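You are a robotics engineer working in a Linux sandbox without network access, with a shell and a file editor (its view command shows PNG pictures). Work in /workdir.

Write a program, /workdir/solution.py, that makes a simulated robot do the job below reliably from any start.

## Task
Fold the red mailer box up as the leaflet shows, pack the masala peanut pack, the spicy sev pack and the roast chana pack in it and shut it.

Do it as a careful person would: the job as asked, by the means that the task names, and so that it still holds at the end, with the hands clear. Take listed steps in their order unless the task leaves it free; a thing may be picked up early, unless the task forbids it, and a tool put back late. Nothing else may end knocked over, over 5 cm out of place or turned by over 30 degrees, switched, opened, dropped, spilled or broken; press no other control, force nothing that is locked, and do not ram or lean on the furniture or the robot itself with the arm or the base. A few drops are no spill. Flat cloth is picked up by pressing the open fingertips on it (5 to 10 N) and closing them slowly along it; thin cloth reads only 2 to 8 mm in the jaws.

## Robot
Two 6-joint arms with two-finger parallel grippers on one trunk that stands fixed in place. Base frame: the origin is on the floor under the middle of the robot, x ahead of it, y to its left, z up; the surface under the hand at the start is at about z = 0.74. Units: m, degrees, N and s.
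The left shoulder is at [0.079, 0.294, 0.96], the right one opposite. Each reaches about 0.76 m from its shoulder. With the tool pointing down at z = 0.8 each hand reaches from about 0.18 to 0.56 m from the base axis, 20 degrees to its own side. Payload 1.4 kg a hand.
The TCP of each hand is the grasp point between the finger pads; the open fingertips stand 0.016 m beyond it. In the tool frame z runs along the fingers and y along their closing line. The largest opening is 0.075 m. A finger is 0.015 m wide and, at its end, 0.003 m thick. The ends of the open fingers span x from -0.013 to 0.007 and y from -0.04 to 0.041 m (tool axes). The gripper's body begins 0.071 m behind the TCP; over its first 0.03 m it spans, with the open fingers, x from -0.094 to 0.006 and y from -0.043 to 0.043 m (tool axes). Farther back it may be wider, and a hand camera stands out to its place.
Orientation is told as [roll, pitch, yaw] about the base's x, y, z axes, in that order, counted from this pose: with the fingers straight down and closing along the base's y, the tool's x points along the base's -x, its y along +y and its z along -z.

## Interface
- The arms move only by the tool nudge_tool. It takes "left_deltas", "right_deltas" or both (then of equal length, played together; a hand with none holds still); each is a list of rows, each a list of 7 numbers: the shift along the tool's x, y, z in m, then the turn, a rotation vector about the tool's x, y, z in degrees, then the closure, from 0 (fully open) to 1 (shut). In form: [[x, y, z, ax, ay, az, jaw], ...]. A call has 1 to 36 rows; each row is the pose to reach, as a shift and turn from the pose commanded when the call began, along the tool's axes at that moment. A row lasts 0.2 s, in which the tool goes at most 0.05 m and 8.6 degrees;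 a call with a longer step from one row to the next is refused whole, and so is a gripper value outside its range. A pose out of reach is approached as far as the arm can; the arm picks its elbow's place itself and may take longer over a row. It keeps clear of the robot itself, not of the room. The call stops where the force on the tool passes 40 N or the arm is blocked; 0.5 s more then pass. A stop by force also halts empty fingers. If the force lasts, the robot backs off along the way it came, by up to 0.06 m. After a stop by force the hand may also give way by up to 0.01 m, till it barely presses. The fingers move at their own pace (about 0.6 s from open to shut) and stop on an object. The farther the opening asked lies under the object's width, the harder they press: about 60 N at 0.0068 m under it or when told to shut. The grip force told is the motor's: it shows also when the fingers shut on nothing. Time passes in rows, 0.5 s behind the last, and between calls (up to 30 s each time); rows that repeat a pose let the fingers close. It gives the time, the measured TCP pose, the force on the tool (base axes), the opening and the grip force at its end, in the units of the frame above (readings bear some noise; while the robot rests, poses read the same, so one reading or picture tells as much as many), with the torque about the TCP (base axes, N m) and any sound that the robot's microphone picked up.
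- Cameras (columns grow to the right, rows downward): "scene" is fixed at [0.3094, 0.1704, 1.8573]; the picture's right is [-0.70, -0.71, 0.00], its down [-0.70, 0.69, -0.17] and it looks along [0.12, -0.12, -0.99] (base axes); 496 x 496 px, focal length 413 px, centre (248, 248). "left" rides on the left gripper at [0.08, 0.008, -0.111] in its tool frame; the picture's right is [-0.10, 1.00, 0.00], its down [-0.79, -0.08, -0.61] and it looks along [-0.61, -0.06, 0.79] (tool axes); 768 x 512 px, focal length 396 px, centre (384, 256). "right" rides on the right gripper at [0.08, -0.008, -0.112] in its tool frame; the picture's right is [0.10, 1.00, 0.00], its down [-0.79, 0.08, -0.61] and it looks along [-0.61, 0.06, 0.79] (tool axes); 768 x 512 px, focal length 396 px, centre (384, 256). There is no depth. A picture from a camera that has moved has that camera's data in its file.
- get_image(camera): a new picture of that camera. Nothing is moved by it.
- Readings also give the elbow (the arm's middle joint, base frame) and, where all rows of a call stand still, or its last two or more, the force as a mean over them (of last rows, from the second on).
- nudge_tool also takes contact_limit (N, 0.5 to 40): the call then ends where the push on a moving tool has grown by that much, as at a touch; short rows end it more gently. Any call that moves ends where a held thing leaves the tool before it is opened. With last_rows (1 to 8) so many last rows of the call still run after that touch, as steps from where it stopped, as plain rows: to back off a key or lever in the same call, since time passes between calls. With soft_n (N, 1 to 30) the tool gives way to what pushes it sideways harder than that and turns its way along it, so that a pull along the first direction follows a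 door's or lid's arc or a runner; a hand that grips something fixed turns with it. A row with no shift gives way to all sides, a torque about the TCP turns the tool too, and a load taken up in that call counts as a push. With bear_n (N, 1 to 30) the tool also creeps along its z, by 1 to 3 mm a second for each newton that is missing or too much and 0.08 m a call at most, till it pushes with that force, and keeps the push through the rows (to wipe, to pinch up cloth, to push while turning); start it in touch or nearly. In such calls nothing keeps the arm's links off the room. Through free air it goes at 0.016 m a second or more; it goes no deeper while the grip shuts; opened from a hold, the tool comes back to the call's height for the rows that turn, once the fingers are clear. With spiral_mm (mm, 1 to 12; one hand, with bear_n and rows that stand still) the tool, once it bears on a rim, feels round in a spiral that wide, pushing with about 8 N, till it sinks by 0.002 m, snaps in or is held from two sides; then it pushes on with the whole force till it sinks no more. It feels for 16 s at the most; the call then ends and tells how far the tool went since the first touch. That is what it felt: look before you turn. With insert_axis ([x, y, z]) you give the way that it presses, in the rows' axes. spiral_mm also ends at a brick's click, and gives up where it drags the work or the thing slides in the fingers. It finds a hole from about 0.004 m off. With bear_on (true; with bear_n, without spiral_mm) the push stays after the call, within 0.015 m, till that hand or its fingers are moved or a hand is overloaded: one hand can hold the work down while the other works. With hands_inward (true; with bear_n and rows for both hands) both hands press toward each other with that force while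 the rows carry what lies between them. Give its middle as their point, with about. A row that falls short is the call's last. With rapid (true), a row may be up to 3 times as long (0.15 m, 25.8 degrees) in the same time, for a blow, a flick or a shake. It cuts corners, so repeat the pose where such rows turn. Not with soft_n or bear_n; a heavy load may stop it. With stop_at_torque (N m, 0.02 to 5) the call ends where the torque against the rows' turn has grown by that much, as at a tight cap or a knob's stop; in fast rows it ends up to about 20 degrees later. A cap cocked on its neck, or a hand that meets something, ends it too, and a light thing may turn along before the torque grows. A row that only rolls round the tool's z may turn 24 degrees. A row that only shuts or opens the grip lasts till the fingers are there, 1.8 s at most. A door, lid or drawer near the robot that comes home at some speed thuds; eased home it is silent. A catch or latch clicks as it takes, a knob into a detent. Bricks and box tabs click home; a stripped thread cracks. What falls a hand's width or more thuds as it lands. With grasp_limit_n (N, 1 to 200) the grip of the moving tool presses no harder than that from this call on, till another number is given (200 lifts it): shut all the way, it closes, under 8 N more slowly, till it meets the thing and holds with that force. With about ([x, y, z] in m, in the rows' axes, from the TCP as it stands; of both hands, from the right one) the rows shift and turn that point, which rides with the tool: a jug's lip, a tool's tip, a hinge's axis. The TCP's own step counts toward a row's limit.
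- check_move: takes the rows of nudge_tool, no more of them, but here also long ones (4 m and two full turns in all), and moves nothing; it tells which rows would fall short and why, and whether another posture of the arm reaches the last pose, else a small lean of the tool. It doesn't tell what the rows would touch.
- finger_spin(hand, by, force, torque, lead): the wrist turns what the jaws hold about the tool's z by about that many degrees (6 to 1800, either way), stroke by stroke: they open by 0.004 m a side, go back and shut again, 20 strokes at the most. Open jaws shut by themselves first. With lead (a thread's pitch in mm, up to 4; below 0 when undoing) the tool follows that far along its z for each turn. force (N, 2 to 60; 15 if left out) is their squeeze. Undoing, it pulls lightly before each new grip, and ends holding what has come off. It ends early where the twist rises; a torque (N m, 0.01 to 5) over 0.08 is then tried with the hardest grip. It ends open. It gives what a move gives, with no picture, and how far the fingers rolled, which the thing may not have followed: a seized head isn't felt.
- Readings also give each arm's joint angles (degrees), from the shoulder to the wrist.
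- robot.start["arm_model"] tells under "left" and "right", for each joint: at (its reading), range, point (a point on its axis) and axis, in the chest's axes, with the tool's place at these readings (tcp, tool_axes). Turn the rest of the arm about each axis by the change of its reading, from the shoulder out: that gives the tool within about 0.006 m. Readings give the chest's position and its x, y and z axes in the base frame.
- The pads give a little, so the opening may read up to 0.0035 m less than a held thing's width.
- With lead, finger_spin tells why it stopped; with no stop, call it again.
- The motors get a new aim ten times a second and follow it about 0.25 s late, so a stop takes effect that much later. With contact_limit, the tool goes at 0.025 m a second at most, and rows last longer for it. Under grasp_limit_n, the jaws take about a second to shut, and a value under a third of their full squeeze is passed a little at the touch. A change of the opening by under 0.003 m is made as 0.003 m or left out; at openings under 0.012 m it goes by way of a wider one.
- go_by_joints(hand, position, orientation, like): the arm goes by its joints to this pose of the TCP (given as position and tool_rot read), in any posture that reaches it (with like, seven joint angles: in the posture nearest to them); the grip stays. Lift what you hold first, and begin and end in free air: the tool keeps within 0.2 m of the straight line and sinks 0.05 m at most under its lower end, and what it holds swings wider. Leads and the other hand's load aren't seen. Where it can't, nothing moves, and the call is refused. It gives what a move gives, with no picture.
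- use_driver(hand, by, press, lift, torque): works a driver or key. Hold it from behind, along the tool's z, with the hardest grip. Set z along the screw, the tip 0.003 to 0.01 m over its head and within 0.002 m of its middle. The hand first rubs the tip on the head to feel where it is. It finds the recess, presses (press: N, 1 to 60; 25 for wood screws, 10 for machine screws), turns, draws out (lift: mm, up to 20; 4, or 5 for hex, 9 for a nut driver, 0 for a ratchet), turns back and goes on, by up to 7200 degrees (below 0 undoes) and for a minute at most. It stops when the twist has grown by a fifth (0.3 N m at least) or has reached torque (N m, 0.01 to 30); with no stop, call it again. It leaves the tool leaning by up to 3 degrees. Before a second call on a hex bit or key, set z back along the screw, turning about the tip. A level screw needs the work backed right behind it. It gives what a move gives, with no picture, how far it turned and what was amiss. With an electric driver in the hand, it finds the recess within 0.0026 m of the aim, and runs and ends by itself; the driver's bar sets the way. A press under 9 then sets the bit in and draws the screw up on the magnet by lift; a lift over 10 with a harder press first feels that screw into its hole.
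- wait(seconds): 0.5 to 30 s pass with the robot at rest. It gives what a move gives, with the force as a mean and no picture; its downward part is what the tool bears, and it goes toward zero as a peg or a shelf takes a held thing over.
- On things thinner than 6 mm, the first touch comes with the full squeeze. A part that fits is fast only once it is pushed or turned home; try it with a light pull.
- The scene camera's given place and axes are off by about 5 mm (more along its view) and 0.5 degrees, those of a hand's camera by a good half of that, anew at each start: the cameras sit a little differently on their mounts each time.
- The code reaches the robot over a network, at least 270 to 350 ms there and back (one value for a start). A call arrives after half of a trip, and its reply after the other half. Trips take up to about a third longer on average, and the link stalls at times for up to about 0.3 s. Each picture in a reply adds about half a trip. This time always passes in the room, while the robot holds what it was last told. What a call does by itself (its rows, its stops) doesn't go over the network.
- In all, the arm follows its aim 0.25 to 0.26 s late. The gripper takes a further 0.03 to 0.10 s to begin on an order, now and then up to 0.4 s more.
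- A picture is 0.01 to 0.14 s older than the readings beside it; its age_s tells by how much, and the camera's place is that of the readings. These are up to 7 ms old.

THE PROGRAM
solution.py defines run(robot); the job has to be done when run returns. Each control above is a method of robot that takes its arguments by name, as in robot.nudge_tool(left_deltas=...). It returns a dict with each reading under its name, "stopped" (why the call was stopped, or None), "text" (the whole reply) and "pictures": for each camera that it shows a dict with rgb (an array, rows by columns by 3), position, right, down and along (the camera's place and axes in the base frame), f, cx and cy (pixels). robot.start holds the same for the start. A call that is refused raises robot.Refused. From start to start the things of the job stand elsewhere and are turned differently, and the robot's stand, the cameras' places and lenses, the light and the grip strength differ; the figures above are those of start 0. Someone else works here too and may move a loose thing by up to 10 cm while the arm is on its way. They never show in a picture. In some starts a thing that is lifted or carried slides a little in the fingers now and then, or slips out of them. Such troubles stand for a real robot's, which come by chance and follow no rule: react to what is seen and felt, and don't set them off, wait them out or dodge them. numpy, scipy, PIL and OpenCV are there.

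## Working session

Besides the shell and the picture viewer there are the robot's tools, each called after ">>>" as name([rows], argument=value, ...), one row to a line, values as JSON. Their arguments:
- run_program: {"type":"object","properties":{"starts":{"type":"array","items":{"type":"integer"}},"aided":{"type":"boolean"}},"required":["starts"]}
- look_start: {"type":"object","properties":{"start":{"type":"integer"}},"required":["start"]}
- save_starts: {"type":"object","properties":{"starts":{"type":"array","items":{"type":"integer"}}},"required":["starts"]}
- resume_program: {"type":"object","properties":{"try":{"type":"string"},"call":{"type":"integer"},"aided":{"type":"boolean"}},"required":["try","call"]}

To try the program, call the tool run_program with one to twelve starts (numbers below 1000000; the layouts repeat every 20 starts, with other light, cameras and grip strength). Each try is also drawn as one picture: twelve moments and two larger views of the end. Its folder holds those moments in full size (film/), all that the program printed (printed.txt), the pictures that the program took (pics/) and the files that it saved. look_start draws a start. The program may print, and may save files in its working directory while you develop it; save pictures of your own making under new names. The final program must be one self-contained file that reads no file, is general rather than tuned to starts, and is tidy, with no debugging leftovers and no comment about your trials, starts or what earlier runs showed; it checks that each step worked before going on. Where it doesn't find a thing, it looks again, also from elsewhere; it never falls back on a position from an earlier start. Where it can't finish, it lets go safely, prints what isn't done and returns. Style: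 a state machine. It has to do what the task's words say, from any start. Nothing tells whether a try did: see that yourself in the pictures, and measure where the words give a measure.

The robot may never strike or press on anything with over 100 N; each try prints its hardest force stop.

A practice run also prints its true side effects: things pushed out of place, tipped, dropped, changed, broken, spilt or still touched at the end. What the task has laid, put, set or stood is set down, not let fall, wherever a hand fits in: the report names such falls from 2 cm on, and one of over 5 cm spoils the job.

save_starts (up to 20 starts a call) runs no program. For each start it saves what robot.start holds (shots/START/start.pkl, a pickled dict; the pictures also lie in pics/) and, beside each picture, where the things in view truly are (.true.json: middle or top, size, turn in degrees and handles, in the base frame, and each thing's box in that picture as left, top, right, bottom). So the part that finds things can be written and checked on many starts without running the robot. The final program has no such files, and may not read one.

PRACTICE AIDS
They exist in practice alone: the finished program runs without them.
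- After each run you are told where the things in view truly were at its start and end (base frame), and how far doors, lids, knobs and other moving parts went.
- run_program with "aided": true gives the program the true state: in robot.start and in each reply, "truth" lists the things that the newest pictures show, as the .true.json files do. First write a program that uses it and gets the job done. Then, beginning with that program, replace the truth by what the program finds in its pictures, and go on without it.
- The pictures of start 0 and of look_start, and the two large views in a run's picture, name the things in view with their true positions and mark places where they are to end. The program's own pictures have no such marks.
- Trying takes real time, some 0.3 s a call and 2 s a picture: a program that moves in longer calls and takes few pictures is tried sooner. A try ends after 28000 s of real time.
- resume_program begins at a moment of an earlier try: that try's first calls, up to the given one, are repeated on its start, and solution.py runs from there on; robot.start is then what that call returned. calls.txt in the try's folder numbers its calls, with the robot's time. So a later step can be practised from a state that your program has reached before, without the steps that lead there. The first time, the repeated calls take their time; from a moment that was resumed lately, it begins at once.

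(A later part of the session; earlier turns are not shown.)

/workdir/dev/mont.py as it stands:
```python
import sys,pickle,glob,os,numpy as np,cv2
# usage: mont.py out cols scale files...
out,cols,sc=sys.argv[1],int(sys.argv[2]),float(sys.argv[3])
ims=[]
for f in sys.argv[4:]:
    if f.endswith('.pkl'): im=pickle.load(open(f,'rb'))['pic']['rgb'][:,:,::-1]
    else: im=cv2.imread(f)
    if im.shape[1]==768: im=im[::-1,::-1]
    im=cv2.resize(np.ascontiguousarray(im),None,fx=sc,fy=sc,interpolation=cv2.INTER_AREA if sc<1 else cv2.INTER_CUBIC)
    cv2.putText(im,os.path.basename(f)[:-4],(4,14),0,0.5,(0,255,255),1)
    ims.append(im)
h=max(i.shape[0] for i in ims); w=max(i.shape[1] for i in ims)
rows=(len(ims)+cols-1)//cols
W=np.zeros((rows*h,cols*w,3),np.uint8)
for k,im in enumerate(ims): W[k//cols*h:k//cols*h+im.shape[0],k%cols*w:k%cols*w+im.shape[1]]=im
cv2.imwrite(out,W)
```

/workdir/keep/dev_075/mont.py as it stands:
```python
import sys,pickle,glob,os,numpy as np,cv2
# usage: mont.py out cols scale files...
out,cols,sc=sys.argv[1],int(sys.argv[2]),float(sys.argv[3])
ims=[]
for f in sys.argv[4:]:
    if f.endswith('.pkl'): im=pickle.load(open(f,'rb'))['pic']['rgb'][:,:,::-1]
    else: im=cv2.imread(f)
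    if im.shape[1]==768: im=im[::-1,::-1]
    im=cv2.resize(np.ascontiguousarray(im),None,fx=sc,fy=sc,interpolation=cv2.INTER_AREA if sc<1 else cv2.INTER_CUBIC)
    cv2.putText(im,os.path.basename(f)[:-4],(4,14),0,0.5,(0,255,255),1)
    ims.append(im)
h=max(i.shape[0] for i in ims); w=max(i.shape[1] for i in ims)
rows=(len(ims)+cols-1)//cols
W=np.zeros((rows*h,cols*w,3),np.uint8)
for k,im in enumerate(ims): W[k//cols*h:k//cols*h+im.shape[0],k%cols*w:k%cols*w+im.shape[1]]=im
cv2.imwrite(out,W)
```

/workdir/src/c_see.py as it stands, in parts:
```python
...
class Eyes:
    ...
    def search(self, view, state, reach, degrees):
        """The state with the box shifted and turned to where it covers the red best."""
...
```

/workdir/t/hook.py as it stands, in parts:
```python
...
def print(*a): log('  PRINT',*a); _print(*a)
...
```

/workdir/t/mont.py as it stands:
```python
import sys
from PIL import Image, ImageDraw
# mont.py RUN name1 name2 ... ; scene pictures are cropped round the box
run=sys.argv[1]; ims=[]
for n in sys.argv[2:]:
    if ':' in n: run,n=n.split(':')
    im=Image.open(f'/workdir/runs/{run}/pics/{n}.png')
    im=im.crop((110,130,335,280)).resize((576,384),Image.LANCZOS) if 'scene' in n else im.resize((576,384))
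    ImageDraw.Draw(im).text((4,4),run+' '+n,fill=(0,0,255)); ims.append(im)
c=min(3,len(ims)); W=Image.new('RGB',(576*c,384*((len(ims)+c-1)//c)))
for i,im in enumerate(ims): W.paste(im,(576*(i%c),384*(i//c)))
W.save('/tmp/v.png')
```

>>> run_program(starts=[44,64,67,70,72,73,74,75], aided=true)

```text
start 44: the program ran to its end; ended at 920 s after 484 calls; force stops 0; side effects: none; picture: runs/118_start44/film.png
truly, at the start (base frame, m): red mailer box middle [0.435, 0.221, 0.741], turned -56.0 degrees; masala peanut pack middle [0.404, -0.216, 0.757], turned -70.0 degrees; red mailer box inside top [0.438, 0.223, 0.743], turned -56.0 degrees; spicy sev pack middle [0.474, -0.187, 0.757], turned -67.0 degrees; roast chana pack middle [0.544, -0.157, 0.757], turned -64.0 degrees; red mailer box front wall middle [0.361, 0.171, 0.741], turned to 0.0 degrees (shut 90.0, open 0.0); red mailer box right front ear middle [0.426, 0.077, 0.741], turned to -0.0 degrees (shut 90.0, open 0.0); red mailer box left front ear middle [0.298, 0.267, 0.741], turned to -0.0 degrees (shut 90.0, open 0.0); red mailer box right outer wall middle [0.505, 0.117, 0.741], turned to -0.0 degrees (shut 90.0, open 0.0); red mailer box left outer wall middle [0.364, 0.326, 0.741], turned to -0.0 degrees (shut 90.0, open 0.0); red mailer box right wall top middle [0.525, 0.087, 0.741], turned to 0.0 degrees (shut 90.0, open 0.0); red mailer box back wall middle [0.508, 0.271, 0.741], turned to -0.0 degrees (shut 90.0, open 0.0); red mailer box left wall top middle [0.344, 0.355, 0.741], turned to 0.0 degrees (shut 90.0, open 0.0); red mailer box right back ear middle [0.572, 0.175, 0.741], turned to 0.0 degrees (shut 90.0, open 0.0); red mailer box right inner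 wall middle [0.545, 0.058, 0.741], turned to 0.0 degrees (shut 90.0, open 0.0); red mailer box left back ear middle [0.443, 0.365, 0.741], turned to 0.0 degrees (shut 90.0, open 0.0)
truly, at the end (base frame, m): red mailer box middle [0.437, 0.063, 0.741], turned -63.0 degrees; spicy sev pack middle [0.462, 0.028, 0.752], turned -148.0 degrees; pack tray middle [0.474, -0.187, 0.747], turned -67.0 degrees; red mailer box right wall top middle [0.478, -0.017, 0.806], turned to 93.7 degrees (shut 90.0, open 0.0); red mailer box right lid wing middle [0.47, -0.009, 0.795], turned to 95.4 degrees (shut 90.0, open 0.0); red mailer box right outer wall middle [0.479, -0.02, 0.774], turned to 89.6 degrees (shut 90.0, open 0.0); red mailer box tuck flap middle [0.39, 0.039, 0.801], turned to 100.7 degrees (shut 90.0, open 0.0); red mailer box front wall middle [0.386, 0.038, 0.774], turned to 90.0 degrees (shut 90.0, open 0.0); red mailer box lid middle [0.438, 0.064, 0.818], turned to 76.5 degrees (shut 90.0, open 0.0); red mailer box left wall top middle [0.396, 0.144, 0.807], turned to 81.4 degrees (shut 90.0, open 0.0); red mailer box left lid wing middle [0.396, 0.135, 0.795], turned to 88.8 degrees (shut 90.0, open 0.0); red mailer box left outer wall middle [0.394, 0.147, 0.774], turned to 89.6 degrees (shut 90.0, open 0.0); red mailer box back wall middle [0.487, 0.089, 0.774], turned to 90.9 degrees (shut 90.0, open 0.0)
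truly, parts that move: red mailer box front wall turns from 90 (shut) to 0 (open) degrees: 0 at the start, 0 to 150.2 on the way, 90 at the end; red mailer box right front ear turns from 90 (shut) to 0 (open) degrees: -0 at the start, -37.8 to 164.1 on the way, 89.5 at the end; red mailer box left front ear turns from 90 (shut) to 0 (open) degrees: -0 at the start, -37.8 to 166.9 on the way, 89.5 at the end; red mailer box right outer wall turns from 90 (shut) to 0 (open) degrees: -0 at the start, -0 to 90.4 on the way, 89.6 at the end; red mailer box left outer wall turns from 90 (shut) to 0 (open) degrees: -0 at the start, -0 to 90.3 on the way, 89.6 at the end; red mailer box right wall top turns from 90 (shut) to 0 (open) degrees: 0 at the start, 0 to 98.4 on the way, 93.7 at the end; red mailer box back wall turns from 90 (shut) to 0 (open) degrees: -0 at the start, -0 to 159.8 on the way, 90.9 at the end; red mailer box left wall top turns from 90 (shut) to 0 (open) degrees: 0 at the start, 0 to 97.5 on the way, 81.4 at the end
Trouble while trying to shut the lid: stopped in row 3 (right hand): the held thing left the tool; the commanded pose is now the measured one
The box is folded, packed and shut.

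start 64: the program ran to its end; ended at 921 s after 496 calls; force stops 0; side effects: none; picture: runs/118_start64/film.png
truly, at the start (base frame, m): red mailer box middle [0.435, 0.221, 0.741], turned -56.0 degrees; masala peanut pack middle [0.404, -0.216, 0.757], turned -70.0 degrees; red mailer box inside top [0.438, 0.223, 0.743], turned -56.0 degrees; spicy sev pack middle [0.474, -0.187, 0.757], turned -67.0 degrees; roast chana pack middle [0.544, -0.157, 0.757], turned -64.0 degrees; red mailer box front wall middle [0.361, 0.171, 0.741], turned to 0.0 degrees (shut 90.0, open 0.0); red mailer box left front ear middle [0.298, 0.267, 0.741], turned to -0.0 degrees (shut 90.0, open 0.0); red mailer box right front ear middle [0.426, 0.077, 0.741], turned to -0.0 degrees (shut 90.0, open 0.0); red mailer box left outer wall middle [0.364, 0.326, 0.741], turned to -0.0 degrees (shut 90.0, open 0.0); red mailer box right outer wall middle [0.505, 0.117, 0.741], turned to -0.0 degrees (shut 90.0, open 0.0); red mailer box left wall top middle [0.344, 0.355, 0.741], turned to 0.0 degrees (shut 90.0, open 0.0); red mailer box right wall top middle [0.525, 0.087, 0.741], turned to 0.0 degrees (shut 90.0, open 0.0); red mailer box back wall middle [0.508, 0.271, 0.741], turned to -0.0 degrees (shut 90.0, open 0.0); red mailer box left inner wall middle [0.324, 0.385, 0.741], turned to 0.0 degrees (shut 90.0, open 0.0); red mailer box right inner wall middle [0.545, 0.058, 0.741], turned to 0.0 degrees (shut 90.0, open 0.0); red mailer box left back ear middle [0.443, 0.365, 0.741], turned to 0.0 degrees (shut 90.0, open 0.0)
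truly, at the end (base frame, m): red mailer box middle [0.419, 0.071, 0.741], turned -63.0 degrees; pack tray middle [0.474, -0.187, 0.747], turned -67.0 degrees; red mailer box right wall top middle [0.459, -0.009, 0.807], turned to 81.2 degrees (shut 90.0, open 0.0); red mailer box right outer wall middle [0.461, -0.012, 0.774], turned to 89.6 degrees (shut 90.0, open 0.0); red mailer box right inner wall middle [0.458, -0.006, 0.776], turned to 98.1 degrees (shut 90.0, open 0.0); red mailer box front wall middle [0.368, 0.046, 0.774], turned to 89.2 degrees (shut 90.0, open 0.0); red mailer box tuck flap middle [0.371, 0.047, 0.773], turned to 88.4 degrees (shut 90.0, open 0.0); red mailer box lid middle [0.419, 0.072, 0.804], turned to 91.2 degrees (shut 90.0, open 0.0); red mailer box left wall top middle [0.379, 0.152, 0.807], turned to 80.7 degrees (shut 90.0, open 0.0); red mailer box left outer wall middle [0.377, 0.155, 0.774], turned to 89.6 degrees (shut 90.0, open 0.0); red mailer box left inner wall middle [0.38, 0.149, 0.776], turned to 98.6 degrees (shut 90.0, open 0.0); red mailer box left lid wing middle [0.384, 0.145, 0.78], turned to 91.9 degrees (shut 90.0, open 0.0); red mailer box back wall middle [0.469, 0.096, 0.774], turned to 91.1 degrees (shut 90.0, open 0.0)
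truly, parts that move: red mailer box front wall turns from 90 (shut) to 0 (open) degrees: 0 at the start, 0 to 148.9 on the way, 89.2 at the end; red mailer box left front ear turns from 90 (shut) to 0 (open) degrees: -0 at the start, -34.1 to 166.5 on the way, 89.5 at the end; red mailer box right front ear turns from 90 (shut) to 0 (open) degrees: -0 at the start, -34.1 to 168.1 on the way, 89.5 at the end; red mailer box left outer wall turns from 90 (shut) to 0 (open) degrees: -0 at the start, -0 to 90.4 on the way, 89.6 at the end; red mailer box right outer wall turns from 90 (shut) to 0 (open) degrees: -0 at the start, -0 to 90.4 on the way, 89.6 at the end; red mailer box left wall top turns from 90 (shut) to 0 (open) degrees: 0 at the start, -0.1 to 98.7 on the way, 80.7 at the end; red mailer box right wall top turns from 90 (shut) to 0 (open) degrees: 0 at the start, 0 to 98.5 on the way, 81.2 at the end; red mailer box back wall turns from 90 (shut) to 0 (open) degrees: -0 at the start, -0 to 160.3 on the way, 91.1 at the end
Trouble while trying to pack the spicy sev pack: the spicy sev pack has been moved
The box is folded, packed and shut.

start 67: the program ran to its end; ended at 951 s after 499 calls; force stops 0; side effects: none; picture: runs/118_start67/film.png
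truly, at the start (base frame, m): red mailer box middle [0.391, 0.178, 0.741], turned -72.0 degrees; masala peanut pack middle [0.331, -0.153, 0.757], turned -117.0 degrees; red mailer box inside top [0.395, 0.18, 0.743], turned -72.0 degrees; spicy sev pack middle [0.401, -0.184, 0.757], turned -114.0 degrees; roast chana pack middle [0.47, -0.215, 0.757], turned -111.0 degrees; red mailer box front wall middle [0.306, 0.151, 0.741], turned to 0.0 degrees (shut 90.0, open 0.0); pack tray middle [0.401, -0.184, 0.747], turned -114.0 degrees; red mailer box right front ear middle [0.343, 0.042, 0.741], turned to -0.0 degrees (shut 90.0, open 0.0); red mailer box left front ear middle [0.272, 0.261, 0.741], turned to -0.0 degrees (shut 90.0, open 0.0); red mailer box right outer wall middle [0.43, 0.059, 0.741], turned to -0.0 degrees (shut 90.0, open 0.0); red mailer box left outer wall middle [0.352, 0.298, 0.741], turned to -0.0 degrees (shut 90.0, open 0.0); red mailer box right inner wall middle [0.451, -0.009, 0.741], turned to 0.0 degrees (shut 90.0, open 0.0); red mailer box right wall top middle [0.441, 0.024, 0.741], turned to 0.0 degrees (shut 90.0, open 0.0); red mailer box back wall middle [0.476, 0.206, 0.741], turned to -0.0 degrees (shut 90.0, open 0.0); red mailer box left wall top middle [0.341, 0.333, 0.741], turned to 0.0 degrees (shut 90.0, open 0.0); red mailer box right back ear middle [0.51, 0.096, 0.741], turned to 0.0 degrees (shut 90.0, open 0.0)
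truly, at the end (base frame, m): red mailer box middle [0.409, 0.071, 0.741], turned -65.0 degrees; pack tray middle [0.401, -0.184, 0.747], turned -114.0 degrees; red mailer box right wall top middle [0.448, -0.01, 0.807], turned to 80.5 degrees (shut 90.0, open 0.0); red mailer box right outer wall middle [0.449, -0.013, 0.774], turned to 89.6 degrees (shut 90.0, open 0.0); red mailer box right inner wall middle [0.446, -0.007, 0.776], turned to 98.8 degrees (shut 90.0, open 0.0); red mailer box front wall middle [0.358, 0.047, 0.774], turned to 89.2 degrees (shut 90.0, open 0.0); red mailer box tuck flap middle [0.361, 0.048, 0.773], turned to 88.4 degrees (shut 90.0, open 0.0); red mailer box left wall top middle [0.371, 0.153, 0.807], turned to 83.3 degrees (shut 90.0, open 0.0); red mailer box lid middle [0.41, 0.072, 0.804], turned to 91.2 degrees (shut 90.0, open 0.0); red mailer box left outer wall middle [0.369, 0.156, 0.774], turned to 89.6 degrees (shut 90.0, open 0.0); red mailer box left inner wall middle [0.372, 0.15, 0.775], turned to 96.0 degrees (shut 90.0, open 0.0); red mailer box left lid wing middle [0.376, 0.144, 0.78], turned to 95.2 degrees (shut 90.0, open 0.0); red mailer box back wall middle [0.46, 0.095, 0.774], turned to 91.1 degrees (shut 90.0, open 0.0)
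truly, parts that move: red mailer box front wall turns from 90 (shut) to 0 (open) degrees: 0 at the start, -0.2 to 154.2 on the way, 89.2 at the end; red mailer box right front ear turns from 90 (shut) to 0 (open) degrees: -0 at the start, -51.9 to 167.6 on the way, 89.5 at the end; red mailer box left front ear turns from 90 (shut) to 0 (open) degrees: -0 at the start, -51.9 to 164.6 on the way, 89.5 at the end; red mailer box right outer wall turns from 90 (shut) to 0 (open) degrees: -0 at the start, -0 to 90.4 on the way, 89.6 at the end; red mailer box left outer wall turns from 90 (shut) to 0 (open) degrees: -0 at the start, -0 to 90.4 on the way, 89.6 at the end; red mailer box right inner wall turns from 90 (shut) to 0 (open) degrees: 0 at the start, 0 to 107.1 on the way, 98.8 at the end; red mailer box right wall top turns from 90 (shut) to 0 (open) degrees: 0 at the start, 0 to 98.2 on the way, 80.5 at the end; red mailer box back wall turns from 90 (shut) to 0 (open) degrees: -0 at the start, -0 to 160.6 on the way, 91.1 at the end
The box is folded, packed and shut.

start 70: the program ran to its end; ended at 1059 s after 549 calls; force stops 1, the hardest at 40 N; side effects: none; picture: runs/118_start70/film.png
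truly, at the start (base frame, m): red mailer box middle [0.404, 0.214, 0.741], turned -123.0 degrees; masala peanut pack middle [0.332, -0.206, 0.757], turned -82.0 degrees; red mailer box inside top [0.407, 0.212, 0.743], turned -123.0 degrees; spicy sev pack middle [0.407, -0.191, 0.757], turned -79.0 degrees; roast chana pack middle [0.481, -0.176, 0.757], turned -76.0 degrees; red mailer box right outer wall middle [0.335, 0.108, 0.741], turned to -0.0 degrees (shut 90.0, open 0.0); red mailer box right wall top middle [0.315, 0.078, 0.741], turned to 0.0 degrees (shut 90.0, open 0.0); red mailer box right front ear middle [0.267, 0.166, 0.741], turned to -0.0 degrees (shut 90.0, open 0.0); red mailer box right inner wall middle [0.296, 0.049, 0.741], turned to 0.0 degrees (shut 90.0, open 0.0); red mailer box right back ear middle [0.414, 0.07, 0.741], turned to 0.0 degrees (shut 90.0, open 0.0); red mailer box front wall middle [0.329, 0.262, 0.741], turned to 0.0 degrees (shut 90.0, open 0.0); red mailer box back wall middle [0.478, 0.165, 0.741], turned to -0.0 degrees (shut 90.0, open 0.0); red mailer box right lid wing middle [0.493, 0.029, 0.741], turned to 0.0 degrees (shut 90.0, open 0.0); red mailer box lid middle [0.551, 0.117, 0.741], turned to -0.0 degrees (shut 90.0, open 0.0); red mailer box left front ear middle [0.393, 0.358, 0.741], turned to -0.0 degrees (shut 90.0, open 0.0); red mailer box left outer wall middle [0.472, 0.319, 0.741], turned to -0.0 degrees (shut 90.0, open 0.0)
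truly, at the end (base frame, m): red mailer box middle [0.409, 0.069, 0.741], turned -65.0 degrees; pack tray middle [0.407, -0.191, 0.747], turned -79.0 degrees; red mailer box right wall top middle [0.446, -0.013, 0.807], turned to 80.3 degrees (shut 90.0, open 0.0); red mailer box right outer wall middle [0.448, -0.016, 0.774], turned to 89.6 degrees (shut 90.0, open 0.0); red mailer box right inner wall middle [0.445, -0.01, 0.776], turned to 99.0 degrees (shut 90.0, open 0.0); red mailer box left wall top middle [0.371, 0.151, 0.807], turned to 80.9 degrees (shut 90.0, open 0.0); red mailer box front wall middle [0.357, 0.045, 0.774], turned to 89.2 degrees (shut 90.0, open 0.0); red mailer box tuck flap middle [0.36, 0.046, 0.773], turned to 88.4 degrees (shut 90.0, open 0.0); red mailer box left outer wall middle [0.37, 0.154, 0.774], turned to 89.6 degrees (shut 90.0, open 0.0); red mailer box lid middle [0.409, 0.069, 0.804], turned to 91.2 degrees (shut 90.0, open 0.0); red mailer box left inner wall middle [0.373, 0.147, 0.776], turned to 98.4 degrees (shut 90.0, open 0.0); red mailer box left lid wing middle [0.375, 0.144, 0.78], turned to 89.1 degrees (shut 90.0, open 0.0); red mailer box back wall middle [0.459, 0.092, 0.774], turned to 91.1 degrees (shut 90.0, open 0.0)
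truly, parts that move: red mailer box right outer wall turns from 90 (shut) to 0 (open) degrees: -0 at the start, -0 to 90.4 on the way, 89.6 at the end; red mailer box right wall top turns from 90 (shut) to 0 (open) degrees: 0 at the start, 0 to 98.2 on the way, 80.3 at the end; red mailer box right front ear turns from 90 (shut) to 0 (open) degrees: -0 at the start, -47.3 to 166.3 on the way, 89.5 at the end; red mailer box right inner wall turns from 90 (shut) to 0 (open) degrees: 0 at the start, 0 to 107.9 on the way, 99 at the end; red mailer box right back ear turns from 90 (shut) to 0 (open) degrees: 0 at the start, -75.1 to 161.5 on the way, 89.5 at the end; red mailer box front wall turns from 90 (shut) to 0 (open) degrees: 0 at the start, -0.1 to 152.8 on the way, 89.2 at the end; red mailer box back wall turns from 90 (shut) to 0 (open) degrees: -0 at the start, -0 to 160.4 on the way, 91.1 at the end; red mailer box right lid wing turns from 90 (shut) to 0 (open) degrees: 0 at the start, 0 to 164.5 on the way, 89.2 at the end
Trouble while trying to prop the lid up: stopped in row 4 (right hand): the force on the tool passed its limit at 40 N (the readings are from after the stop); the commanded pose is now the measured one
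Trouble while trying to pack the spicy sev pack: the fingers do not get down beside the spicy sev pack
The box is folded, packed and shut.

start 72: the program ran to its end; ended at 936 s after 495 calls; force stops 0; side effects: none; picture: runs/118_start72/film.png
truly, at the start (base frame, m): red mailer box middle [0.399, 0.177, 0.741], turned -77.0 degrees; masala peanut pack middle [0.327, -0.138, 0.757], turned -100.0 degrees; red mailer box inside top [0.403, 0.178, 0.743], turned -77.0 degrees; spicy sev pack middle [0.403, -0.147, 0.757], turned -97.0 degrees; roast chana pack middle [0.478, -0.157, 0.757], turned -94.0 degrees; red mailer box front wall middle [0.313, 0.156, 0.741], turned to 0.0 degrees (shut 90.0, open 0.0); red mailer box left front ear middle [0.287, 0.268, 0.741], turned to -0.0 degrees (shut 90.0, open 0.0); red mailer box left outer wall middle [0.37, 0.299, 0.741], turned to -0.0 degrees (shut 90.0, open 0.0); red mailer box right front ear middle [0.34, 0.045, 0.741], turned to -0.0 degrees (shut 90.0, open 0.0); red mailer box back wall middle [0.486, 0.198, 0.741], turned to -0.0 degrees (shut 90.0, open 0.0); red mailer box right outer wall middle [0.428, 0.054, 0.741], turned to -0.0 degrees (shut 90.0, open 0.0); red mailer box left wall top middle [0.362, 0.334, 0.741], turned to 0.0 degrees (shut 90.0, open 0.0); red mailer box left back ear middle [0.458, 0.309, 0.741], turned to 0.0 degrees (shut 90.0, open 0.0); red mailer box right wall top middle [0.436, 0.019, 0.741], turned to 0.0 degrees (shut 90.0, open 0.0); red mailer box right back ear middle [0.511, 0.085, 0.741], turned to 0.0 degrees (shut 90.0, open 0.0); red mailer box left inner wall middle [0.353, 0.369, 0.741], turned to 0.0 degrees (shut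 90.0, open 0.0)
truly, at the end (base frame, m): red mailer box middle [0.397, 0.081, 0.741], turned -64.0 degrees; pack tray middle [0.403, -0.147, 0.747], turned -97.0 degrees; red mailer box right wall top middle [0.437, 0.0, 0.807], turned to 80.5 degrees (shut 90.0, open 0.0); red mailer box right outer wall middle [0.438, -0.003, 0.774], turned to 89.6 degrees (shut 90.0, open 0.0); red mailer box right inner wall middle [0.435, 0.004, 0.776], turned to 98.8 degrees (shut 90.0, open 0.0); red mailer box right lid wing middle [0.434, 0.009, 0.78], turned to 91.3 degrees (shut 90.0, open 0.0); red mailer box left wall top middle [0.357, 0.162, 0.807], turned to 82.4 degrees (shut 90.0, open 0.0); red mailer box front wall middle [0.346, 0.056, 0.774], turned to 89.2 degrees (shut 90.0, open 0.0); red mailer box tuck flap middle [0.349, 0.057, 0.773], turned to 88.4 degrees (shut 90.0, open 0.0); red mailer box left outer wall middle [0.356, 0.165, 0.774], turned to 89.6 degrees (shut 90.0, open 0.0); red mailer box left inner wall middle [0.359, 0.159, 0.775], turned to 96.9 degrees (shut 90.0, open 0.0); red mailer box lid middle [0.397, 0.081, 0.804], turned to 91.2 degrees (shut 90.0, open 0.0); red mailer box back wall middle [0.447, 0.106, 0.774], turned to 91.1 degrees (shut 90.0, open 0.0)
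truly, parts that move: red mailer box front wall turns from 90 (shut) to 0 (open) degrees: 0 at the start, 0 to 160.7 on the way, 89.2 at the end; red mailer box left front ear turns from 90 (shut) to 0 (open) degrees: -0 at the start, -76.2 to 168.2 on the way, 89.5 at the end; red mailer box left outer wall turns from 90 (shut) to 0 (open) degrees: -0 at the start, -0 to 90.4 on the way, 89.6 at the end; red mailer box right front ear turns from 90 (shut) to 0 (open) degrees: -0 at the start, -76.2 to 167.9 on the way, 89.5 at the end; red mailer box back wall turns from 90 (shut) to 0 (open) degrees: -0 at the start, -0 to 160.9 on the way, 91.1 at the end; red mailer box right outer wall turns from 90 (shut) to 0 (open) degrees: -0 at the start, -0 to 90.4 on the way, 89.6 at the end; red mailer box left wall top turns from 90 (shut) to 0 (open) degrees: 0 at the start, -0.1 to 97.5 on the way, 82.4 at the end; red mailer box left back ear turns from 90 (shut) to 0 (open) degrees: 0 at the start, -76.6 to 162.3 on the way, 89.5 at the end
Trouble while trying to pack the spicy sev pack: the spicy sev pack is not between the fingers
The box is folded, packed and shut.

start 73: the program ran to its end; ended at 1009 s after 519 calls; force stops 2, the hardest at 40 N; side effects: none; picture: runs/118_start73/film.png
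truly, at the start (base frame, m): red mailer box middle [0.375, 0.12, 0.741], turned -86.0 degrees; masala peanut pack middle [0.376, -0.196, 0.757], turned -81.0 degrees; red mailer box inside top [0.379, 0.12, 0.743], turned -86.0 degrees; spicy sev pack middle [0.45, -0.18, 0.757], turned -78.0 degrees; roast chana pack middle [0.525, -0.164, 0.757], turned -75.0 degrees; red mailer box front wall middle [0.286, 0.113, 0.741], turned to 0.0 degrees (shut 90.0, open 0.0); red mailer box left front ear middle [0.278, 0.228, 0.741], turned to -0.0 degrees (shut 90.0, open 0.0); red mailer box right front ear middle [0.296, -0.002, 0.741], turned to -0.0 degrees (shut 90.0, open 0.0); red mailer box left outer wall middle [0.365, 0.245, 0.741], turned to -0.0 degrees (shut 90.0, open 0.0); red mailer box right outer wall middle [0.384, -0.006, 0.741], turned to -0.0 degrees (shut 90.0, open 0.0); red mailer box back wall middle [0.463, 0.127, 0.741], turned to -0.0 degrees (shut 90.0, open 0.0); red mailer box left wall top middle [0.362, 0.281, 0.741], turned to 0.0 degrees (shut 90.0, open 0.0); red mailer box right wall top middle [0.387, -0.042, 0.741], turned to 0.0 degrees (shut 90.0, open 0.0); red mailer box left back ear middle [0.453, 0.241, 0.741], turned to 0.0 degrees (shut 90.0, open 0.0); red mailer box right back ear middle [0.471, 0.012, 0.741], turned to 0.0 degrees (shut 90.0, open 0.0); red mailer box left inner wall middle [0.359, 0.316, 0.741], turned to 0.0 degrees (shut 90.0, open 0.0)
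truly, at the end (base frame, m): red mailer box middle [0.393, 0.071, 0.741], turned -64.0 degrees; pack tray middle [0.451, -0.18, 0.747], turned -78.0 degrees; red mailer box right wall top middle [0.432, -0.011, 0.807], turned to 80.5 degrees (shut 90.0, open 0.0); red mailer box right outer wall middle [0.434, -0.014, 0.774], turned to 89.6 degrees (shut 90.0, open 0.0); red mailer box right inner wall middle [0.431, -0.007, 0.776], turned to 98.8 degrees (shut 90.0, open 0.0); red mailer box front wall middle [0.342, 0.046, 0.774], turned to 89.2 degrees (shut 90.0, open 0.0); red mailer box left wall top middle [0.354, 0.152, 0.807], turned to 81.5 degrees (shut 90.0, open 0.0); red mailer box tuck flap middle [0.344, 0.047, 0.773], turned to 88.4 degrees (shut 90.0, open 0.0); red mailer box lid middle [0.393, 0.071, 0.804], turned to 91.2 degrees (shut 90.0, open 0.0); red mailer box left outer wall middle [0.352, 0.155, 0.774], turned to 89.6 degrees (shut 90.0, open 0.0); red mailer box left inner wall middle [0.355, 0.148, 0.776], turned to 97.8 degrees (shut 90.0, open 0.0); red mailer box back wall middle [0.443, 0.095, 0.774], turned to 91.1 degrees (shut 90.0, open 0.0)
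truly, parts that move: red mailer box front wall turns from 90 (shut) to 0 (open) degrees: 0 at the start, 0 to 161.1 on the way, 89.2 at the end; red mailer box left front ear turns from 90 (shut) to 0 (open) degrees: -0 at the start, -77.4 to 165.7 on the way, 89.5 at the end; red mailer box right front ear turns from 90 (shut) to 0 (open) degrees: -0 at the start, -77.4 to 167.8 on the way, 89.5 at the end; red mailer box left outer wall turns from 90 (shut) to 0 (open) degrees: -0 at the start, -0 to 90.4 on the way, 89.6 at the end; red mailer box right outer wall turns from 90 (shut) to 0 (open) degrees: -0 at the start, -0 to 90.4 on the way, 89.6 at the end; red mailer box back wall turns from 90 (shut) to 0 (open) degrees: -0 at the start, -0 to 161.1 on the way, 91.1 at the end; red mailer box left wall top turns from 90 (shut) to 0 (open) degrees: 0 at the start, 0 to 98.7 on the way, 81.5 at the end; red mailer box right wall top turns from 90 (shut) to 0 (open) degrees: 0 at the start, -0.1 to 98.5 on the way, 80.5 at the end
Trouble while trying to prop the lid up: stopped in row 3 (right hand): the force on the tool passed its limit at 40 N (the readings are from after the stop); the commanded pose is now the measured one
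Trouble while trying to fold the back wall: stopped in row 3 (right hand): the force on the tool passed its limit at 40 N (the readings are from after the stop); the commanded pose is now the measured one
The box is folded, packed and shut.

start 74: the program ran to its end; ended at 1009 s after 528 calls; force stops 0; side effects: none; picture: runs/118_start74/film.png
truly, at the start (base frame, m): red mailer box middle [0.382, 0.169, 0.741], turned -104.0 degrees; masala peanut pack middle [0.342, -0.178, 0.757], turned -101.0 degrees; red mailer box inside top [0.386, 0.168, 0.743], turned -104.0 degrees; spicy sev pack middle [0.417, -0.188, 0.757], turned -98.0 degrees; roast chana pack middle [0.493, -0.198, 0.757], turned -95.0 degrees; red mailer box right inner wall middle [0.335, -0.022, 0.741], turned to 0.0 degrees (shut 90.0, open 0.0); pack tray middle [0.417, -0.188, 0.747], turned -98.0 degrees; red mailer box right wall top middle [0.343, 0.012, 0.741], turned to 0.0 degrees (shut 90.0, open 0.0); red mailer box right front ear middle [0.269, 0.079, 0.741], turned to -0.0 degrees (shut 90.0, open 0.0); red mailer box front wall middle [0.296, 0.191, 0.741], turned to 0.0 degrees (shut 90.0, open 0.0); red mailer box right outer wall middle [0.352, 0.047, 0.741], turned to -0.0 degrees (shut 90.0, open 0.0); red mailer box right back ear middle [0.439, 0.037, 0.741], turned to 0.0 degrees (shut 90.0, open 0.0); red mailer box back wall middle [0.469, 0.148, 0.741], turned to -0.0 degrees (shut 90.0, open 0.0); red mailer box left front ear middle [0.325, 0.302, 0.741], turned to -0.0 degrees (shut 90.0, open 0.0); red mailer box left outer wall middle [0.413, 0.292, 0.741], turned to -0.0 degrees (shut 90.0, open 0.0); red mailer box left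 back ear middle [0.495, 0.26, 0.741], turned to 0.0 degrees (shut 90.0, open 0.0)
truly, at the end (base frame, m): red mailer box middle [0.426, 0.077, 0.741], turned -65.0 degrees; pack tray middle [0.417, -0.188, 0.747], turned -98.0 degrees; red mailer box right wall top middle [0.463, -0.005, 0.807], turned to 80.3 degrees (shut 90.0, open 0.0); red mailer box right outer wall middle [0.464, -0.008, 0.774], turned to 89.6 degrees (shut 90.0, open 0.0); red mailer box left wall top middle [0.388, 0.159, 0.807], turned to 82.3 degrees (shut 90.0, open 0.0); red mailer box right inner wall middle [0.462, -0.002, 0.776], turned to 99.0 degrees (shut 90.0, open 0.0); red mailer box left outer wall middle [0.387, 0.162, 0.774], turned to 89.6 degrees (shut 90.0, open 0.0); red mailer box left inner wall middle [0.39, 0.155, 0.775], turned to 97.0 degrees (shut 90.0, open 0.0); red mailer box front wall middle [0.374, 0.053, 0.774], turned to 89.2 degrees (shut 90.0, open 0.0); red mailer box left lid wing middle [0.393, 0.152, 0.78], turned to 90.7 degrees (shut 90.0, open 0.0); red mailer box tuck flap middle [0.377, 0.054, 0.773], turned to 88.4 degrees (shut 90.0, open 0.0); red mailer box lid middle [0.426, 0.077, 0.804], turned to 91.2 degrees (shut 90.0, open 0.0); red mailer box back wall middle [0.476, 0.1, 0.774], turned to 91.1 degrees (shut 90.0, open 0.0)
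truly, parts that move: red mailer box right inner wall turns from 90 (shut) to 0 (open) degrees: 0 at the start, 0 to 108 on the way, 99 at the end; red mailer box right wall top turns from 90 (shut) to 0 (open) degrees: 0 at the start, 0 to 98.2 on the way, 80.3 at the end; red mailer box right front ear turns from 90 (shut) to 0 (open) degrees: -0 at the start, -76.6 to 164.7 on the way, 89.5 at the end; red mailer box front wall turns from 90 (shut) to 0 (open) degrees: 0 at the start, 0 to 160.9 on the way, 89.2 at the end; red mailer box right outer wall turns from 90 (shut) to 0 (open) degrees: -0 at the start, -0 to 90.4 on the way, 89.6 at the end; red mailer box right back ear turns from 90 (shut) to 0 (open) degrees: 0 at the start, -68.9 to 170.9 on the way, 89.5 at the end; red mailer box back wall turns from 90 (shut) to 0 (open) degrees: -0 at the start, -0 to 158.2 on the way, 91.1 at the end; red mailer box left front ear turns from 90 (shut) to 0 (open) degrees: -0 at the start, -76.6 to 162.7 on the way, 89.5 at the end
Trouble while trying to pack the spicy sev pack: the spicy sev pack is not between the fingers
The box is folded, packed and shut.

start 75: the program ran to its end; ended at 938 s after 489 calls; force stops 0; side effects: none; picture: runs/118_start75/film.png
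truly, at the start (base frame, m): red mailer box middle [0.425, 0.201, 0.741], turned -118.0 degrees; masala peanut pack middle [0.336, -0.166, 0.757], turned -87.0 degrees; red mailer box inside top [0.429, 0.199, 0.743], turned -118.0 degrees; spicy sev pack middle [0.411, -0.158, 0.757], turned -84.0 degrees; roast chana pack middle [0.487, -0.15, 0.757], turned -81.0 degrees; pack tray middle [0.411, -0.158, 0.747], turned -84.0 degrees; red mailer box right front ear middle [0.294, 0.139, 0.741], turned to -0.0 degrees (shut 90.0, open 0.0); red mailer box front wall middle [0.346, 0.242, 0.741], turned to 0.0 degrees (shut 90.0, open 0.0); red mailer box right inner wall middle [0.334, 0.026, 0.741], turned to 0.0 degrees (shut 90.0, open 0.0); red mailer box right outer wall middle [0.367, 0.089, 0.741], turned to -0.0 degrees (shut 90.0, open 0.0); red mailer box right wall top middle [0.35, 0.057, 0.741], turned to 0.0 degrees (shut 90.0, open 0.0); red mailer box right back ear middle [0.449, 0.058, 0.741], turned to 0.0 degrees (shut 90.0, open 0.0); red mailer box left front ear middle [0.401, 0.343, 0.741], turned to -0.0 degrees (shut 90.0, open 0.0); red mailer box back wall middle [0.504, 0.159, 0.741], turned to -0.0 degrees (shut 90.0, open 0.0); red mailer box left outer wall middle [0.483, 0.312, 0.741], turned to -0.0 degrees (shut 90.0, open 0.0); red mailer box right lid wing middle [0.532, 0.025, 0.741], turned to 0.0 degrees (shut 90.0, open 0.0)
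truly, at the end (base frame, m): red mailer box middle [0.415, 0.066, 0.741], turned -65.0 degrees; pack tray middle [0.411, -0.158, 0.747], turned -84.0 degrees; red mailer box right wall top middle [0.452, -0.016, 0.807], turned to 80.4 degrees (shut 90.0, open 0.0); red mailer box right outer wall middle [0.454, -0.019, 0.774], turned to 89.6 degrees (shut 90.0, open 0.0); red mailer box right inner wall middle [0.451, -0.013, 0.776], turned to 98.9 degrees (shut 90.0, open 0.0); red mailer box front wall middle [0.363, 0.042, 0.774], turned to 89.2 degrees (shut 90.0, open 0.0); red mailer box tuck flap middle [0.366, 0.043, 0.773], turned to 88.4 degrees (shut 90.0, open 0.0); red mailer box left wall top middle [0.377, 0.148, 0.807], turned to 81.3 degrees (shut 90.0, open 0.0); red mailer box lid middle [0.415, 0.066, 0.804], turned to 91.2 degrees (shut 90.0, open 0.0); red mailer box left outer wall middle [0.375, 0.151, 0.774], turned to 89.6 degrees (shut 90.0, open 0.0); red mailer box left inner wall middle [0.378, 0.144, 0.776], turned to 98.0 degrees (shut 90.0, open 0.0); red mailer box left lid wing middle [0.381, 0.14, 0.78], turned to 90.8 degrees (shut 90.0, open 0.0); red mailer box back wall middle [0.465, 0.089, 0.774], turned to 91.2 degrees (shut 90.0, open 0.0)
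truly, parts that move: red mailer box right front ear turns from 90 (shut) to 0 (open) degrees: -0 at the start, -76.2 to 166.7 on the way, 89.5 at the end; red mailer box front wall turns from 90 (shut) to 0 (open) degrees: 0 at the start, -0.2 to 160.8 on the way, 89.2 at the end; red mailer box right inner wall turns from 90 (shut) to 0 (open) degrees: 0 at the start, 0 to 110.8 on the way, 98.9 at the end; red mailer box right outer wall turns from 90 (shut) to 0 (open) degrees: -0 at the start, -0 to 90.4 on the way, 89.6 at the end; red mailer box right wall top turns from 90 (shut) to 0 (open) degrees: 0 at the start, 0 to 98.2 on the way, 80.4 at the end; red mailer box right back ear turns from 90 (shut) to 0 (open) degrees: 0 at the start, -73.4 to 170.8 on the way, 89.5 at the end; red mailer box left front ear turns from 90 (shut) to 0 (open) degrees: -0 at the start, -76.2 to 159.6 on the way, 89.5 at the end; red mailer box back wall turns from 90 (shut) to 0 (open) degrees: -0 at the start, -0 to 159.9 on the way, 91.2 at the end
The box is folded, packed and shut.
```

```bash
cd /workdir
sed -n '/== 15/,$p' runs/118_start44/log.txt | cut -c1-210
```

```text
== 15 shut the lid #434 t832 real1912
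s #435 hover:139/over_side:601 r at[ 17 -93 108] e[ 2 -3  3] w16
L #437 confirm:135/hover:140 sr 0.94 [418  77  28] d[-8.6 -2.2 -0.1] Rt86(80) Ri94(100)
m #438 touch_top:594/hold_side:832 r at[ 14 -96  66] e[-1  1 10] w16
m #439 hold_side:833/shut:924 r at[ 13 -96  76] e[-2  1 -4] w16
m #440 touch_top:594/hold_side:834 r at[ 14 -89  67] e[-1  1 11] w16
m #441 hold_side:836/shut:924 r at[ 13 -89  65] e[-1  0 -2] w17
m #442 hold_side:836/shut:924 r at[ 13 -89  62] e[ 0  0 -3] w17
s #443 hover:139/feel_front:877 l at[-79  80 129] e[-1  0 -1] w38
L #445 confirm:135/hover:140 sl 0.91 [418  77  28] d[-9.1 -2.4  0.2] 
m #446 feel_front:878/lead_tuck_in:887 l at[-75 -25  58] e[0 0 2] w38
m #447 feel_front:879/lead_tuck_in:887 l at[-56 -21  58] e[0 4 2] w38
m #448 feel_front:881/lead_tuck_in:887 l at[-79  79 131] e[-1 -1  1] w38
s #449 lead_tuck_in:895/shut:929 l at[115 -24 242] e[-3  1  1] w62
m #450 follow:863/lead_tuck_in:897 l at[117 -24 209] e[-1  1  2] w62
m #451 follow:863/lead_tuck_in:897 l at[103 -25 195] e[ 1  1 -2] w62
m #452 follow:863/lead_tuck_in:897 l at[ 66 -27 207] e[ 1 -1  3] w58
m #453 follow:863/lead_tuck_in:897 l at[ 28 -24 201] e[0 0 2] w59
m #454 follow:863/lead_tuck_in:897 l at[ -2 -25 191] e[-1  0  2] w59
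m #455 follow:863/lead_tuck_in:897 l at[-24 -23 166] e[-4  1  0] w59
m #456 follow:863/lead_tuck_in:897 l at[-31 -23 146] e[-4  3 -3] w53
m #457 follow:863/lead_tuck_in:897 l at[-30 -22 131] e[-2  5 -4] w47
m #458 follow:863/lead_tuck_in:897 l at[-32 -22 118] e[-1  7 -4] w40
m #459 follow:863/lead_tuck_in:897 l at[-34 -22 108] e[ 0  9 -4] w40
m #460 follow:863/lead_tuck_in:897 l at[-36 -23  96] e[ 3 10 -3] w38
m #461 follow:863/lead_tuck_in:897 l at[-37 -24  88] e[ 7 11 -2] w38
m #462 follow:863/lead_tuck_in:897 l at[-38 -24  87] e[ 9 12 -1] w38
m #463 follow:863/lead_tuck_in:897 l at[-40 -25  80] e[14 12  3] w38
m #464 follow:863/lead_tuck_in:897 l at[-41 -25  78] e[17 11  4] w38
  ! 465 follow:863/lead_tuck_in:897 {'stopped': 'stopped in row 1 (left hand): the held thing left the tool; the commanded pose is now the measured one', 'stopped in row 1 (left hand)': 'the held thing left the
m #467 follow:863/lead_tuck_in:897 l at[-41 -27  79] e[20 10  6] w37
m #468 shut:930 l at[-13 -37  85] e[  6 -12  14] w75
m #469 shut:931 l at[-16 -35  82] e[  4 -10  14] w75
m #470 shut:932 l at[ -2 -24 113] e[-3  1 -6] w75
m #471 shut:933 l at[  2 103 167] e[ 1 -2 -2] w75
  ! 472 leave_side:841/shut:934 {'stopped': 'stopped in row 5 (right hand): the held thing left the tool; the commanded pose is now the measured one', 'stopped in row 5 (right hand)': 'the held thing left the t
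  ! 474 leave_side:841/shut:934 {'stopped': 'stopped in row 3 (right hand): the held thing left the tool; the commanded pose is now the measured one', 'stopped in row 3 (right hand)': 'the held thing left the t
m #474 leave_side:841/shut:934 r at[   6 -110   64] e[ -2  51 -69] w16
  PRINT Trouble while trying to shut the lid: stopped in row 3 (right hand): the held thing left the tool; the commanded pose is now the measured one
== 99 back off #474 t908 real2076
j #476 back_off:175 l (75.0,) w75.0
j #478 back_off:175 r (25.9,) w25.8
m #479 back_off:181 l at[ -7 134 205] e[ 0  1 -2] w75
m #480 back_off:181 r at[  -7 -137  200] e[1 0 0] w26
s #481 park:125/inspect:128 l at[148 334 206] e[0 1 1] w75
s #481 park:125/inspect:128 r at[-214 -215  207] e[1 1 2] w75
L #484 inspect:132/back_off:183 slr 0.83 0.84 0.71 0.73 0.72 [427  61  26] d[-10.2  -2.4  -0.6] lid87(76)~6 tuck87(101)~10 Lw92(89)~12 Rw96~12 Rt86(94) Ri94(86)
  PRINT The box is folded, packed and shut.
END
t919 real2106 calls484 off [-0.5 -0.1  0.6  1.9 -1.3  2.4] [-1.4  1.  -0.1  4.1 -1.1 -3.4]
```

```bash
cd /workdir; for r in runs/118_start*; do echo "$r"; grep "SEE" $r/log.txt | tail -7 | sed -E 's/ +SEE #[0-9]+ ([a-z_]+):[0-9]+\/[a-z_:0-9]+ (\[[^]]*\]).*(masa.*|spic.*|roas.*)$/\1 \2 \3/' >/dev/null; grep SEE $r/log.txt | tail -7 | sed -n '1p;4p;7p' | python -c "
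import sys,re
for l in sys.stdin: print('  ',l.split()[2][:9],re.search(r'\[.*?\]',l)[0],' '.join(re.findall(r'(?:masa|spic|roas)\[.*?\]-?\d+',l)))"; done
```

```text
runs/118_start44
   leave_box [425.  72.  28.   0.] masa[ 7 55 12]-4 spic[  4 -51  12]4 roas[-4  0 12]0
   close_up: [429.  68.  28.   0.] masa[ 7 53 12]-4 spic[  4 -50  12]4 roas[-4  1 12]0
   close_up: [427.  79.  28.   0.] masa[ 7 53 12]-4 spic[  5 -48  12]4 roas[-4  0 12]0
runs/118_start64
   leave_box [416.  71.  27.   0.] masa[ 4 55 12]-6 spic[ -5 -50  12]4 roas[-3  1 12]-1
   close_up: [419.  68.  27.   0.] masa[ 4 55 12]-6 spic[ -5 -49  12]3 roas[-2  2 12]-1
   close_up: [419.  71.  27.   0.] masa[ 4 55 12]-6 spic[ -2 -39  12]2 roas[-3  4 12]0
runs/118_start67
   leave_box [405.  66.  25.   0.] masa[-4 53 12]-4 spic[ -7 -53  12]5 roas[-8 -3 12]1
   close_up: [410.  63.  25.   0.] masa[-4 51 12]-4 spic[ -7 -53  12]5 roas[-8 -3 12]0
   close_up: [409.  70.  25.   0.] masa[-4 51 12]-4 spic[ -4 -47  12]4 roas[-8 -2 12]1
runs/118_start70
   leave_box [403.  59.  25.   0.] masa[ 2 49 12]-5 spic[ -2 -56  12]5 roas[-3 -1 12]0
   close_up: [410.  54.  25.   0.] masa[ 0 48 12]-5 spic[ -3 -56  12]5 roas[-4 -1 12]0
   close_up: [409.  69.  25.   0.] masa[ 0 48 12]-5 spic[ -3 -56  12]5 roas[-4  0 12]0
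runs/118_start72
   leave_box [397.  69.  26.   0.] masa[-1 56 12]-5 spic[ -6 -53  12]2 roas[-5 -1 12]0
   close_up: [399.  68.  26.   0.] masa[-1 56 12]-5 spic[ -6 -53  12]2 roas[-5 -1 12]0
   close_up: [397.  81.  26.   0.] masa[-1 56 12]-4 spic[ -6 -53  12]2 roas[-5 -1 12]0
runs/118_start73
   leave_box [390.  62.  26.   0.] masa[-4 53 12]-4 spic[ -5 -54  12]2 roas[-4 -1 12]-1
   close_up: [394.  58.  26.   0.] masa[-3 53 12]-4 spic[ -5 -53  12]2 roas[-3 -2 12]-1
   close_up: [393.  70.  26.   0.] masa[-3 53 12]-4 spic[ -5 -53  12]2 roas[-4 -1 12]-1
runs/118_start74
   leave_box [422.  67.  25.   0.] masa[ 2 50 12]-5 spic[ -3 -55  12]3 roas[ 2  0 12]-1
   close_up: [427.  63.  24.   0.] masa[ 1 50 12]-4 spic[ -2 -55  12]3 roas[ 2 -1 12]0
   close_up: [426.  77.  25.   0.] masa[ 1 49 12]-5 spic[ -5 -55  12]2 roas[ 1  0 12]-1
runs/118_start75
   leave_box [411.  63.  25.   0.] masa[-1 55 12]-1 spic[  1 -54  12]4 roas[-3 -3 12]-1
   close_up: [415.  60.  25.   0.] masa[-2 55 12]-1 spic[  1 -53  12]4 roas[-4 -3 12]-1
   close_up: [415.  66.  25.   0.] masa[-2 55 12]-1 spic[  2 -47  12]4 roas[-4 -4 12]-1
```

```bash
cd /workdir; ls runs/118_start44/pics | grep png | tail -9 | tr '\n' ' '; python t/mont.py 118_start44 $(ls runs/118_start44/pics | grep png | tail -7 | sed -n '2p;4p;5,7p' | sed 's/.png//'); for r in 64 67; do sed -n '/== 15/,$p' runs/118_start$r/log.txt | grep -E "follow|shut:9[0-9]+ l|hold_side:836|leave" | sed -E 's/^m #[0-9]+ [a-z_:0-9\/]+ //' | tr '\n' ' ' | tr -s ' '; echo; done
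```

```text
470_left.png 471_right.png 473_scene.png 474_right.png 481_scene.png 482_left.png 520_scene.png 521_left.png 522_right.png r at[ 14 -92 66] e[ 0 -1 -1] w16 r at[ 13 -91 63] e[-1 1 -3] w16 s #468 lead_tuck_in:895/shut:929 l at[120 -23 241] e[-2 2 1] w61 l at[122 -25 209] e[0 0 4] w61 l at[108 -24 193] e[ 3 1 -1] w61 l at[ 64 -27 205] e[ 1 -1 2] w58 l at[ 28 -24 201] e[-1 0 2] w58 l at[ -3 -25 191] e[-2 0 1] w58 l at[-24 -24 165] e[-5 1 -1] w58 l at[-29 -23 147] e[-3 3 -2] w52 l at[-32 -23 130] e[-3 4 -4] w46 l at[-32 -23 118] e[-2 6 -5] w41 l at[-33 -23 110] e[ 1 7 -2] w38 l at[-37 -24 97] e[ 3 7 -2] w38 l at[-38 -24 88] e[6 8 0] w38 l at[-38 -25 80] e[12 8 4] w35 l at[-39 -26 80] e[16 7 7] w36 l at[-41 -27 78] e[19 5 8] w36 l at[-20 -21 68] e[ 0 4 -3] w75 l at[-22 -20 66] e[-2 5 -3] w75 l at[ 0 -23 115] e[-1 2 -3] w75 l at[ 2 103 169] e[ 1 -2 1] w75 r at[ 13 -160 150] e[1 0 3] w16 s #489 shut:935 l at[ 0 0 44] e[ 0 0 -1] w75 
r at[ 15 -90 66] e[-1 -1 -1] w17 r at[ 14 -90 64] e[-1 -1 -2] w17 s #467 lead_tuck_in:895/shut:929 l at[124 -26 238] e[-2 -1 0] w60 l at[126 -26 207] e[ 0 -1 5] w60 l at[110 -24 189] e[ 0 0 -2] w60 l at[109 -24 189] e[ 0 0 -5] w60 l at[109 -25 193] e[ 0 0 -5] w60 l at[ 64 -27 209] e[ 0 -1 2] w58 l at[ 65 -26 206] e[ 1 -2 4] w58 l at[ 27 -24 200] e[-1 0 3] w58 l at[ -4 -24 189] e[-3 0 1] w58 l at[-23 -24 165] e[-4 0 -2] w58 l at[-30 -24 147] e[-3 1 -3] w52 l at[-31 -24 131] e[-2 2 -4] w45 l at[-33 -23 118] e[-1 4 -5] w42 l at[-33 -23 111] e[ 2 5 -1] w39 l at[-34 -23 110] e[4 6 0] w39 l at[-36 -24 96] e[7 6 0] w38 l at[-39 -24 88] e[10 7 2] w37 l at[-42 -25 81] e[14 6 7] w37 l at[-42 -26 79] e[16 6 9] w37 l at[-44 -26 77] e[17 5 9] w37 l at[-20 -22 68] e[-1 3 -3] w75 l at[-22 -20 65] e[-2 5 -3] w75 l at[ 0 -24 114] e[-1 1 -4] w75 l at[ 1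 101 171] e[ 0 -4 2] w75 r at[ 13 -160 147] e[-2 1 -2] w16 s #492 shut:935 l at[-1 0 44] e[-1 0 -1] w75 
```

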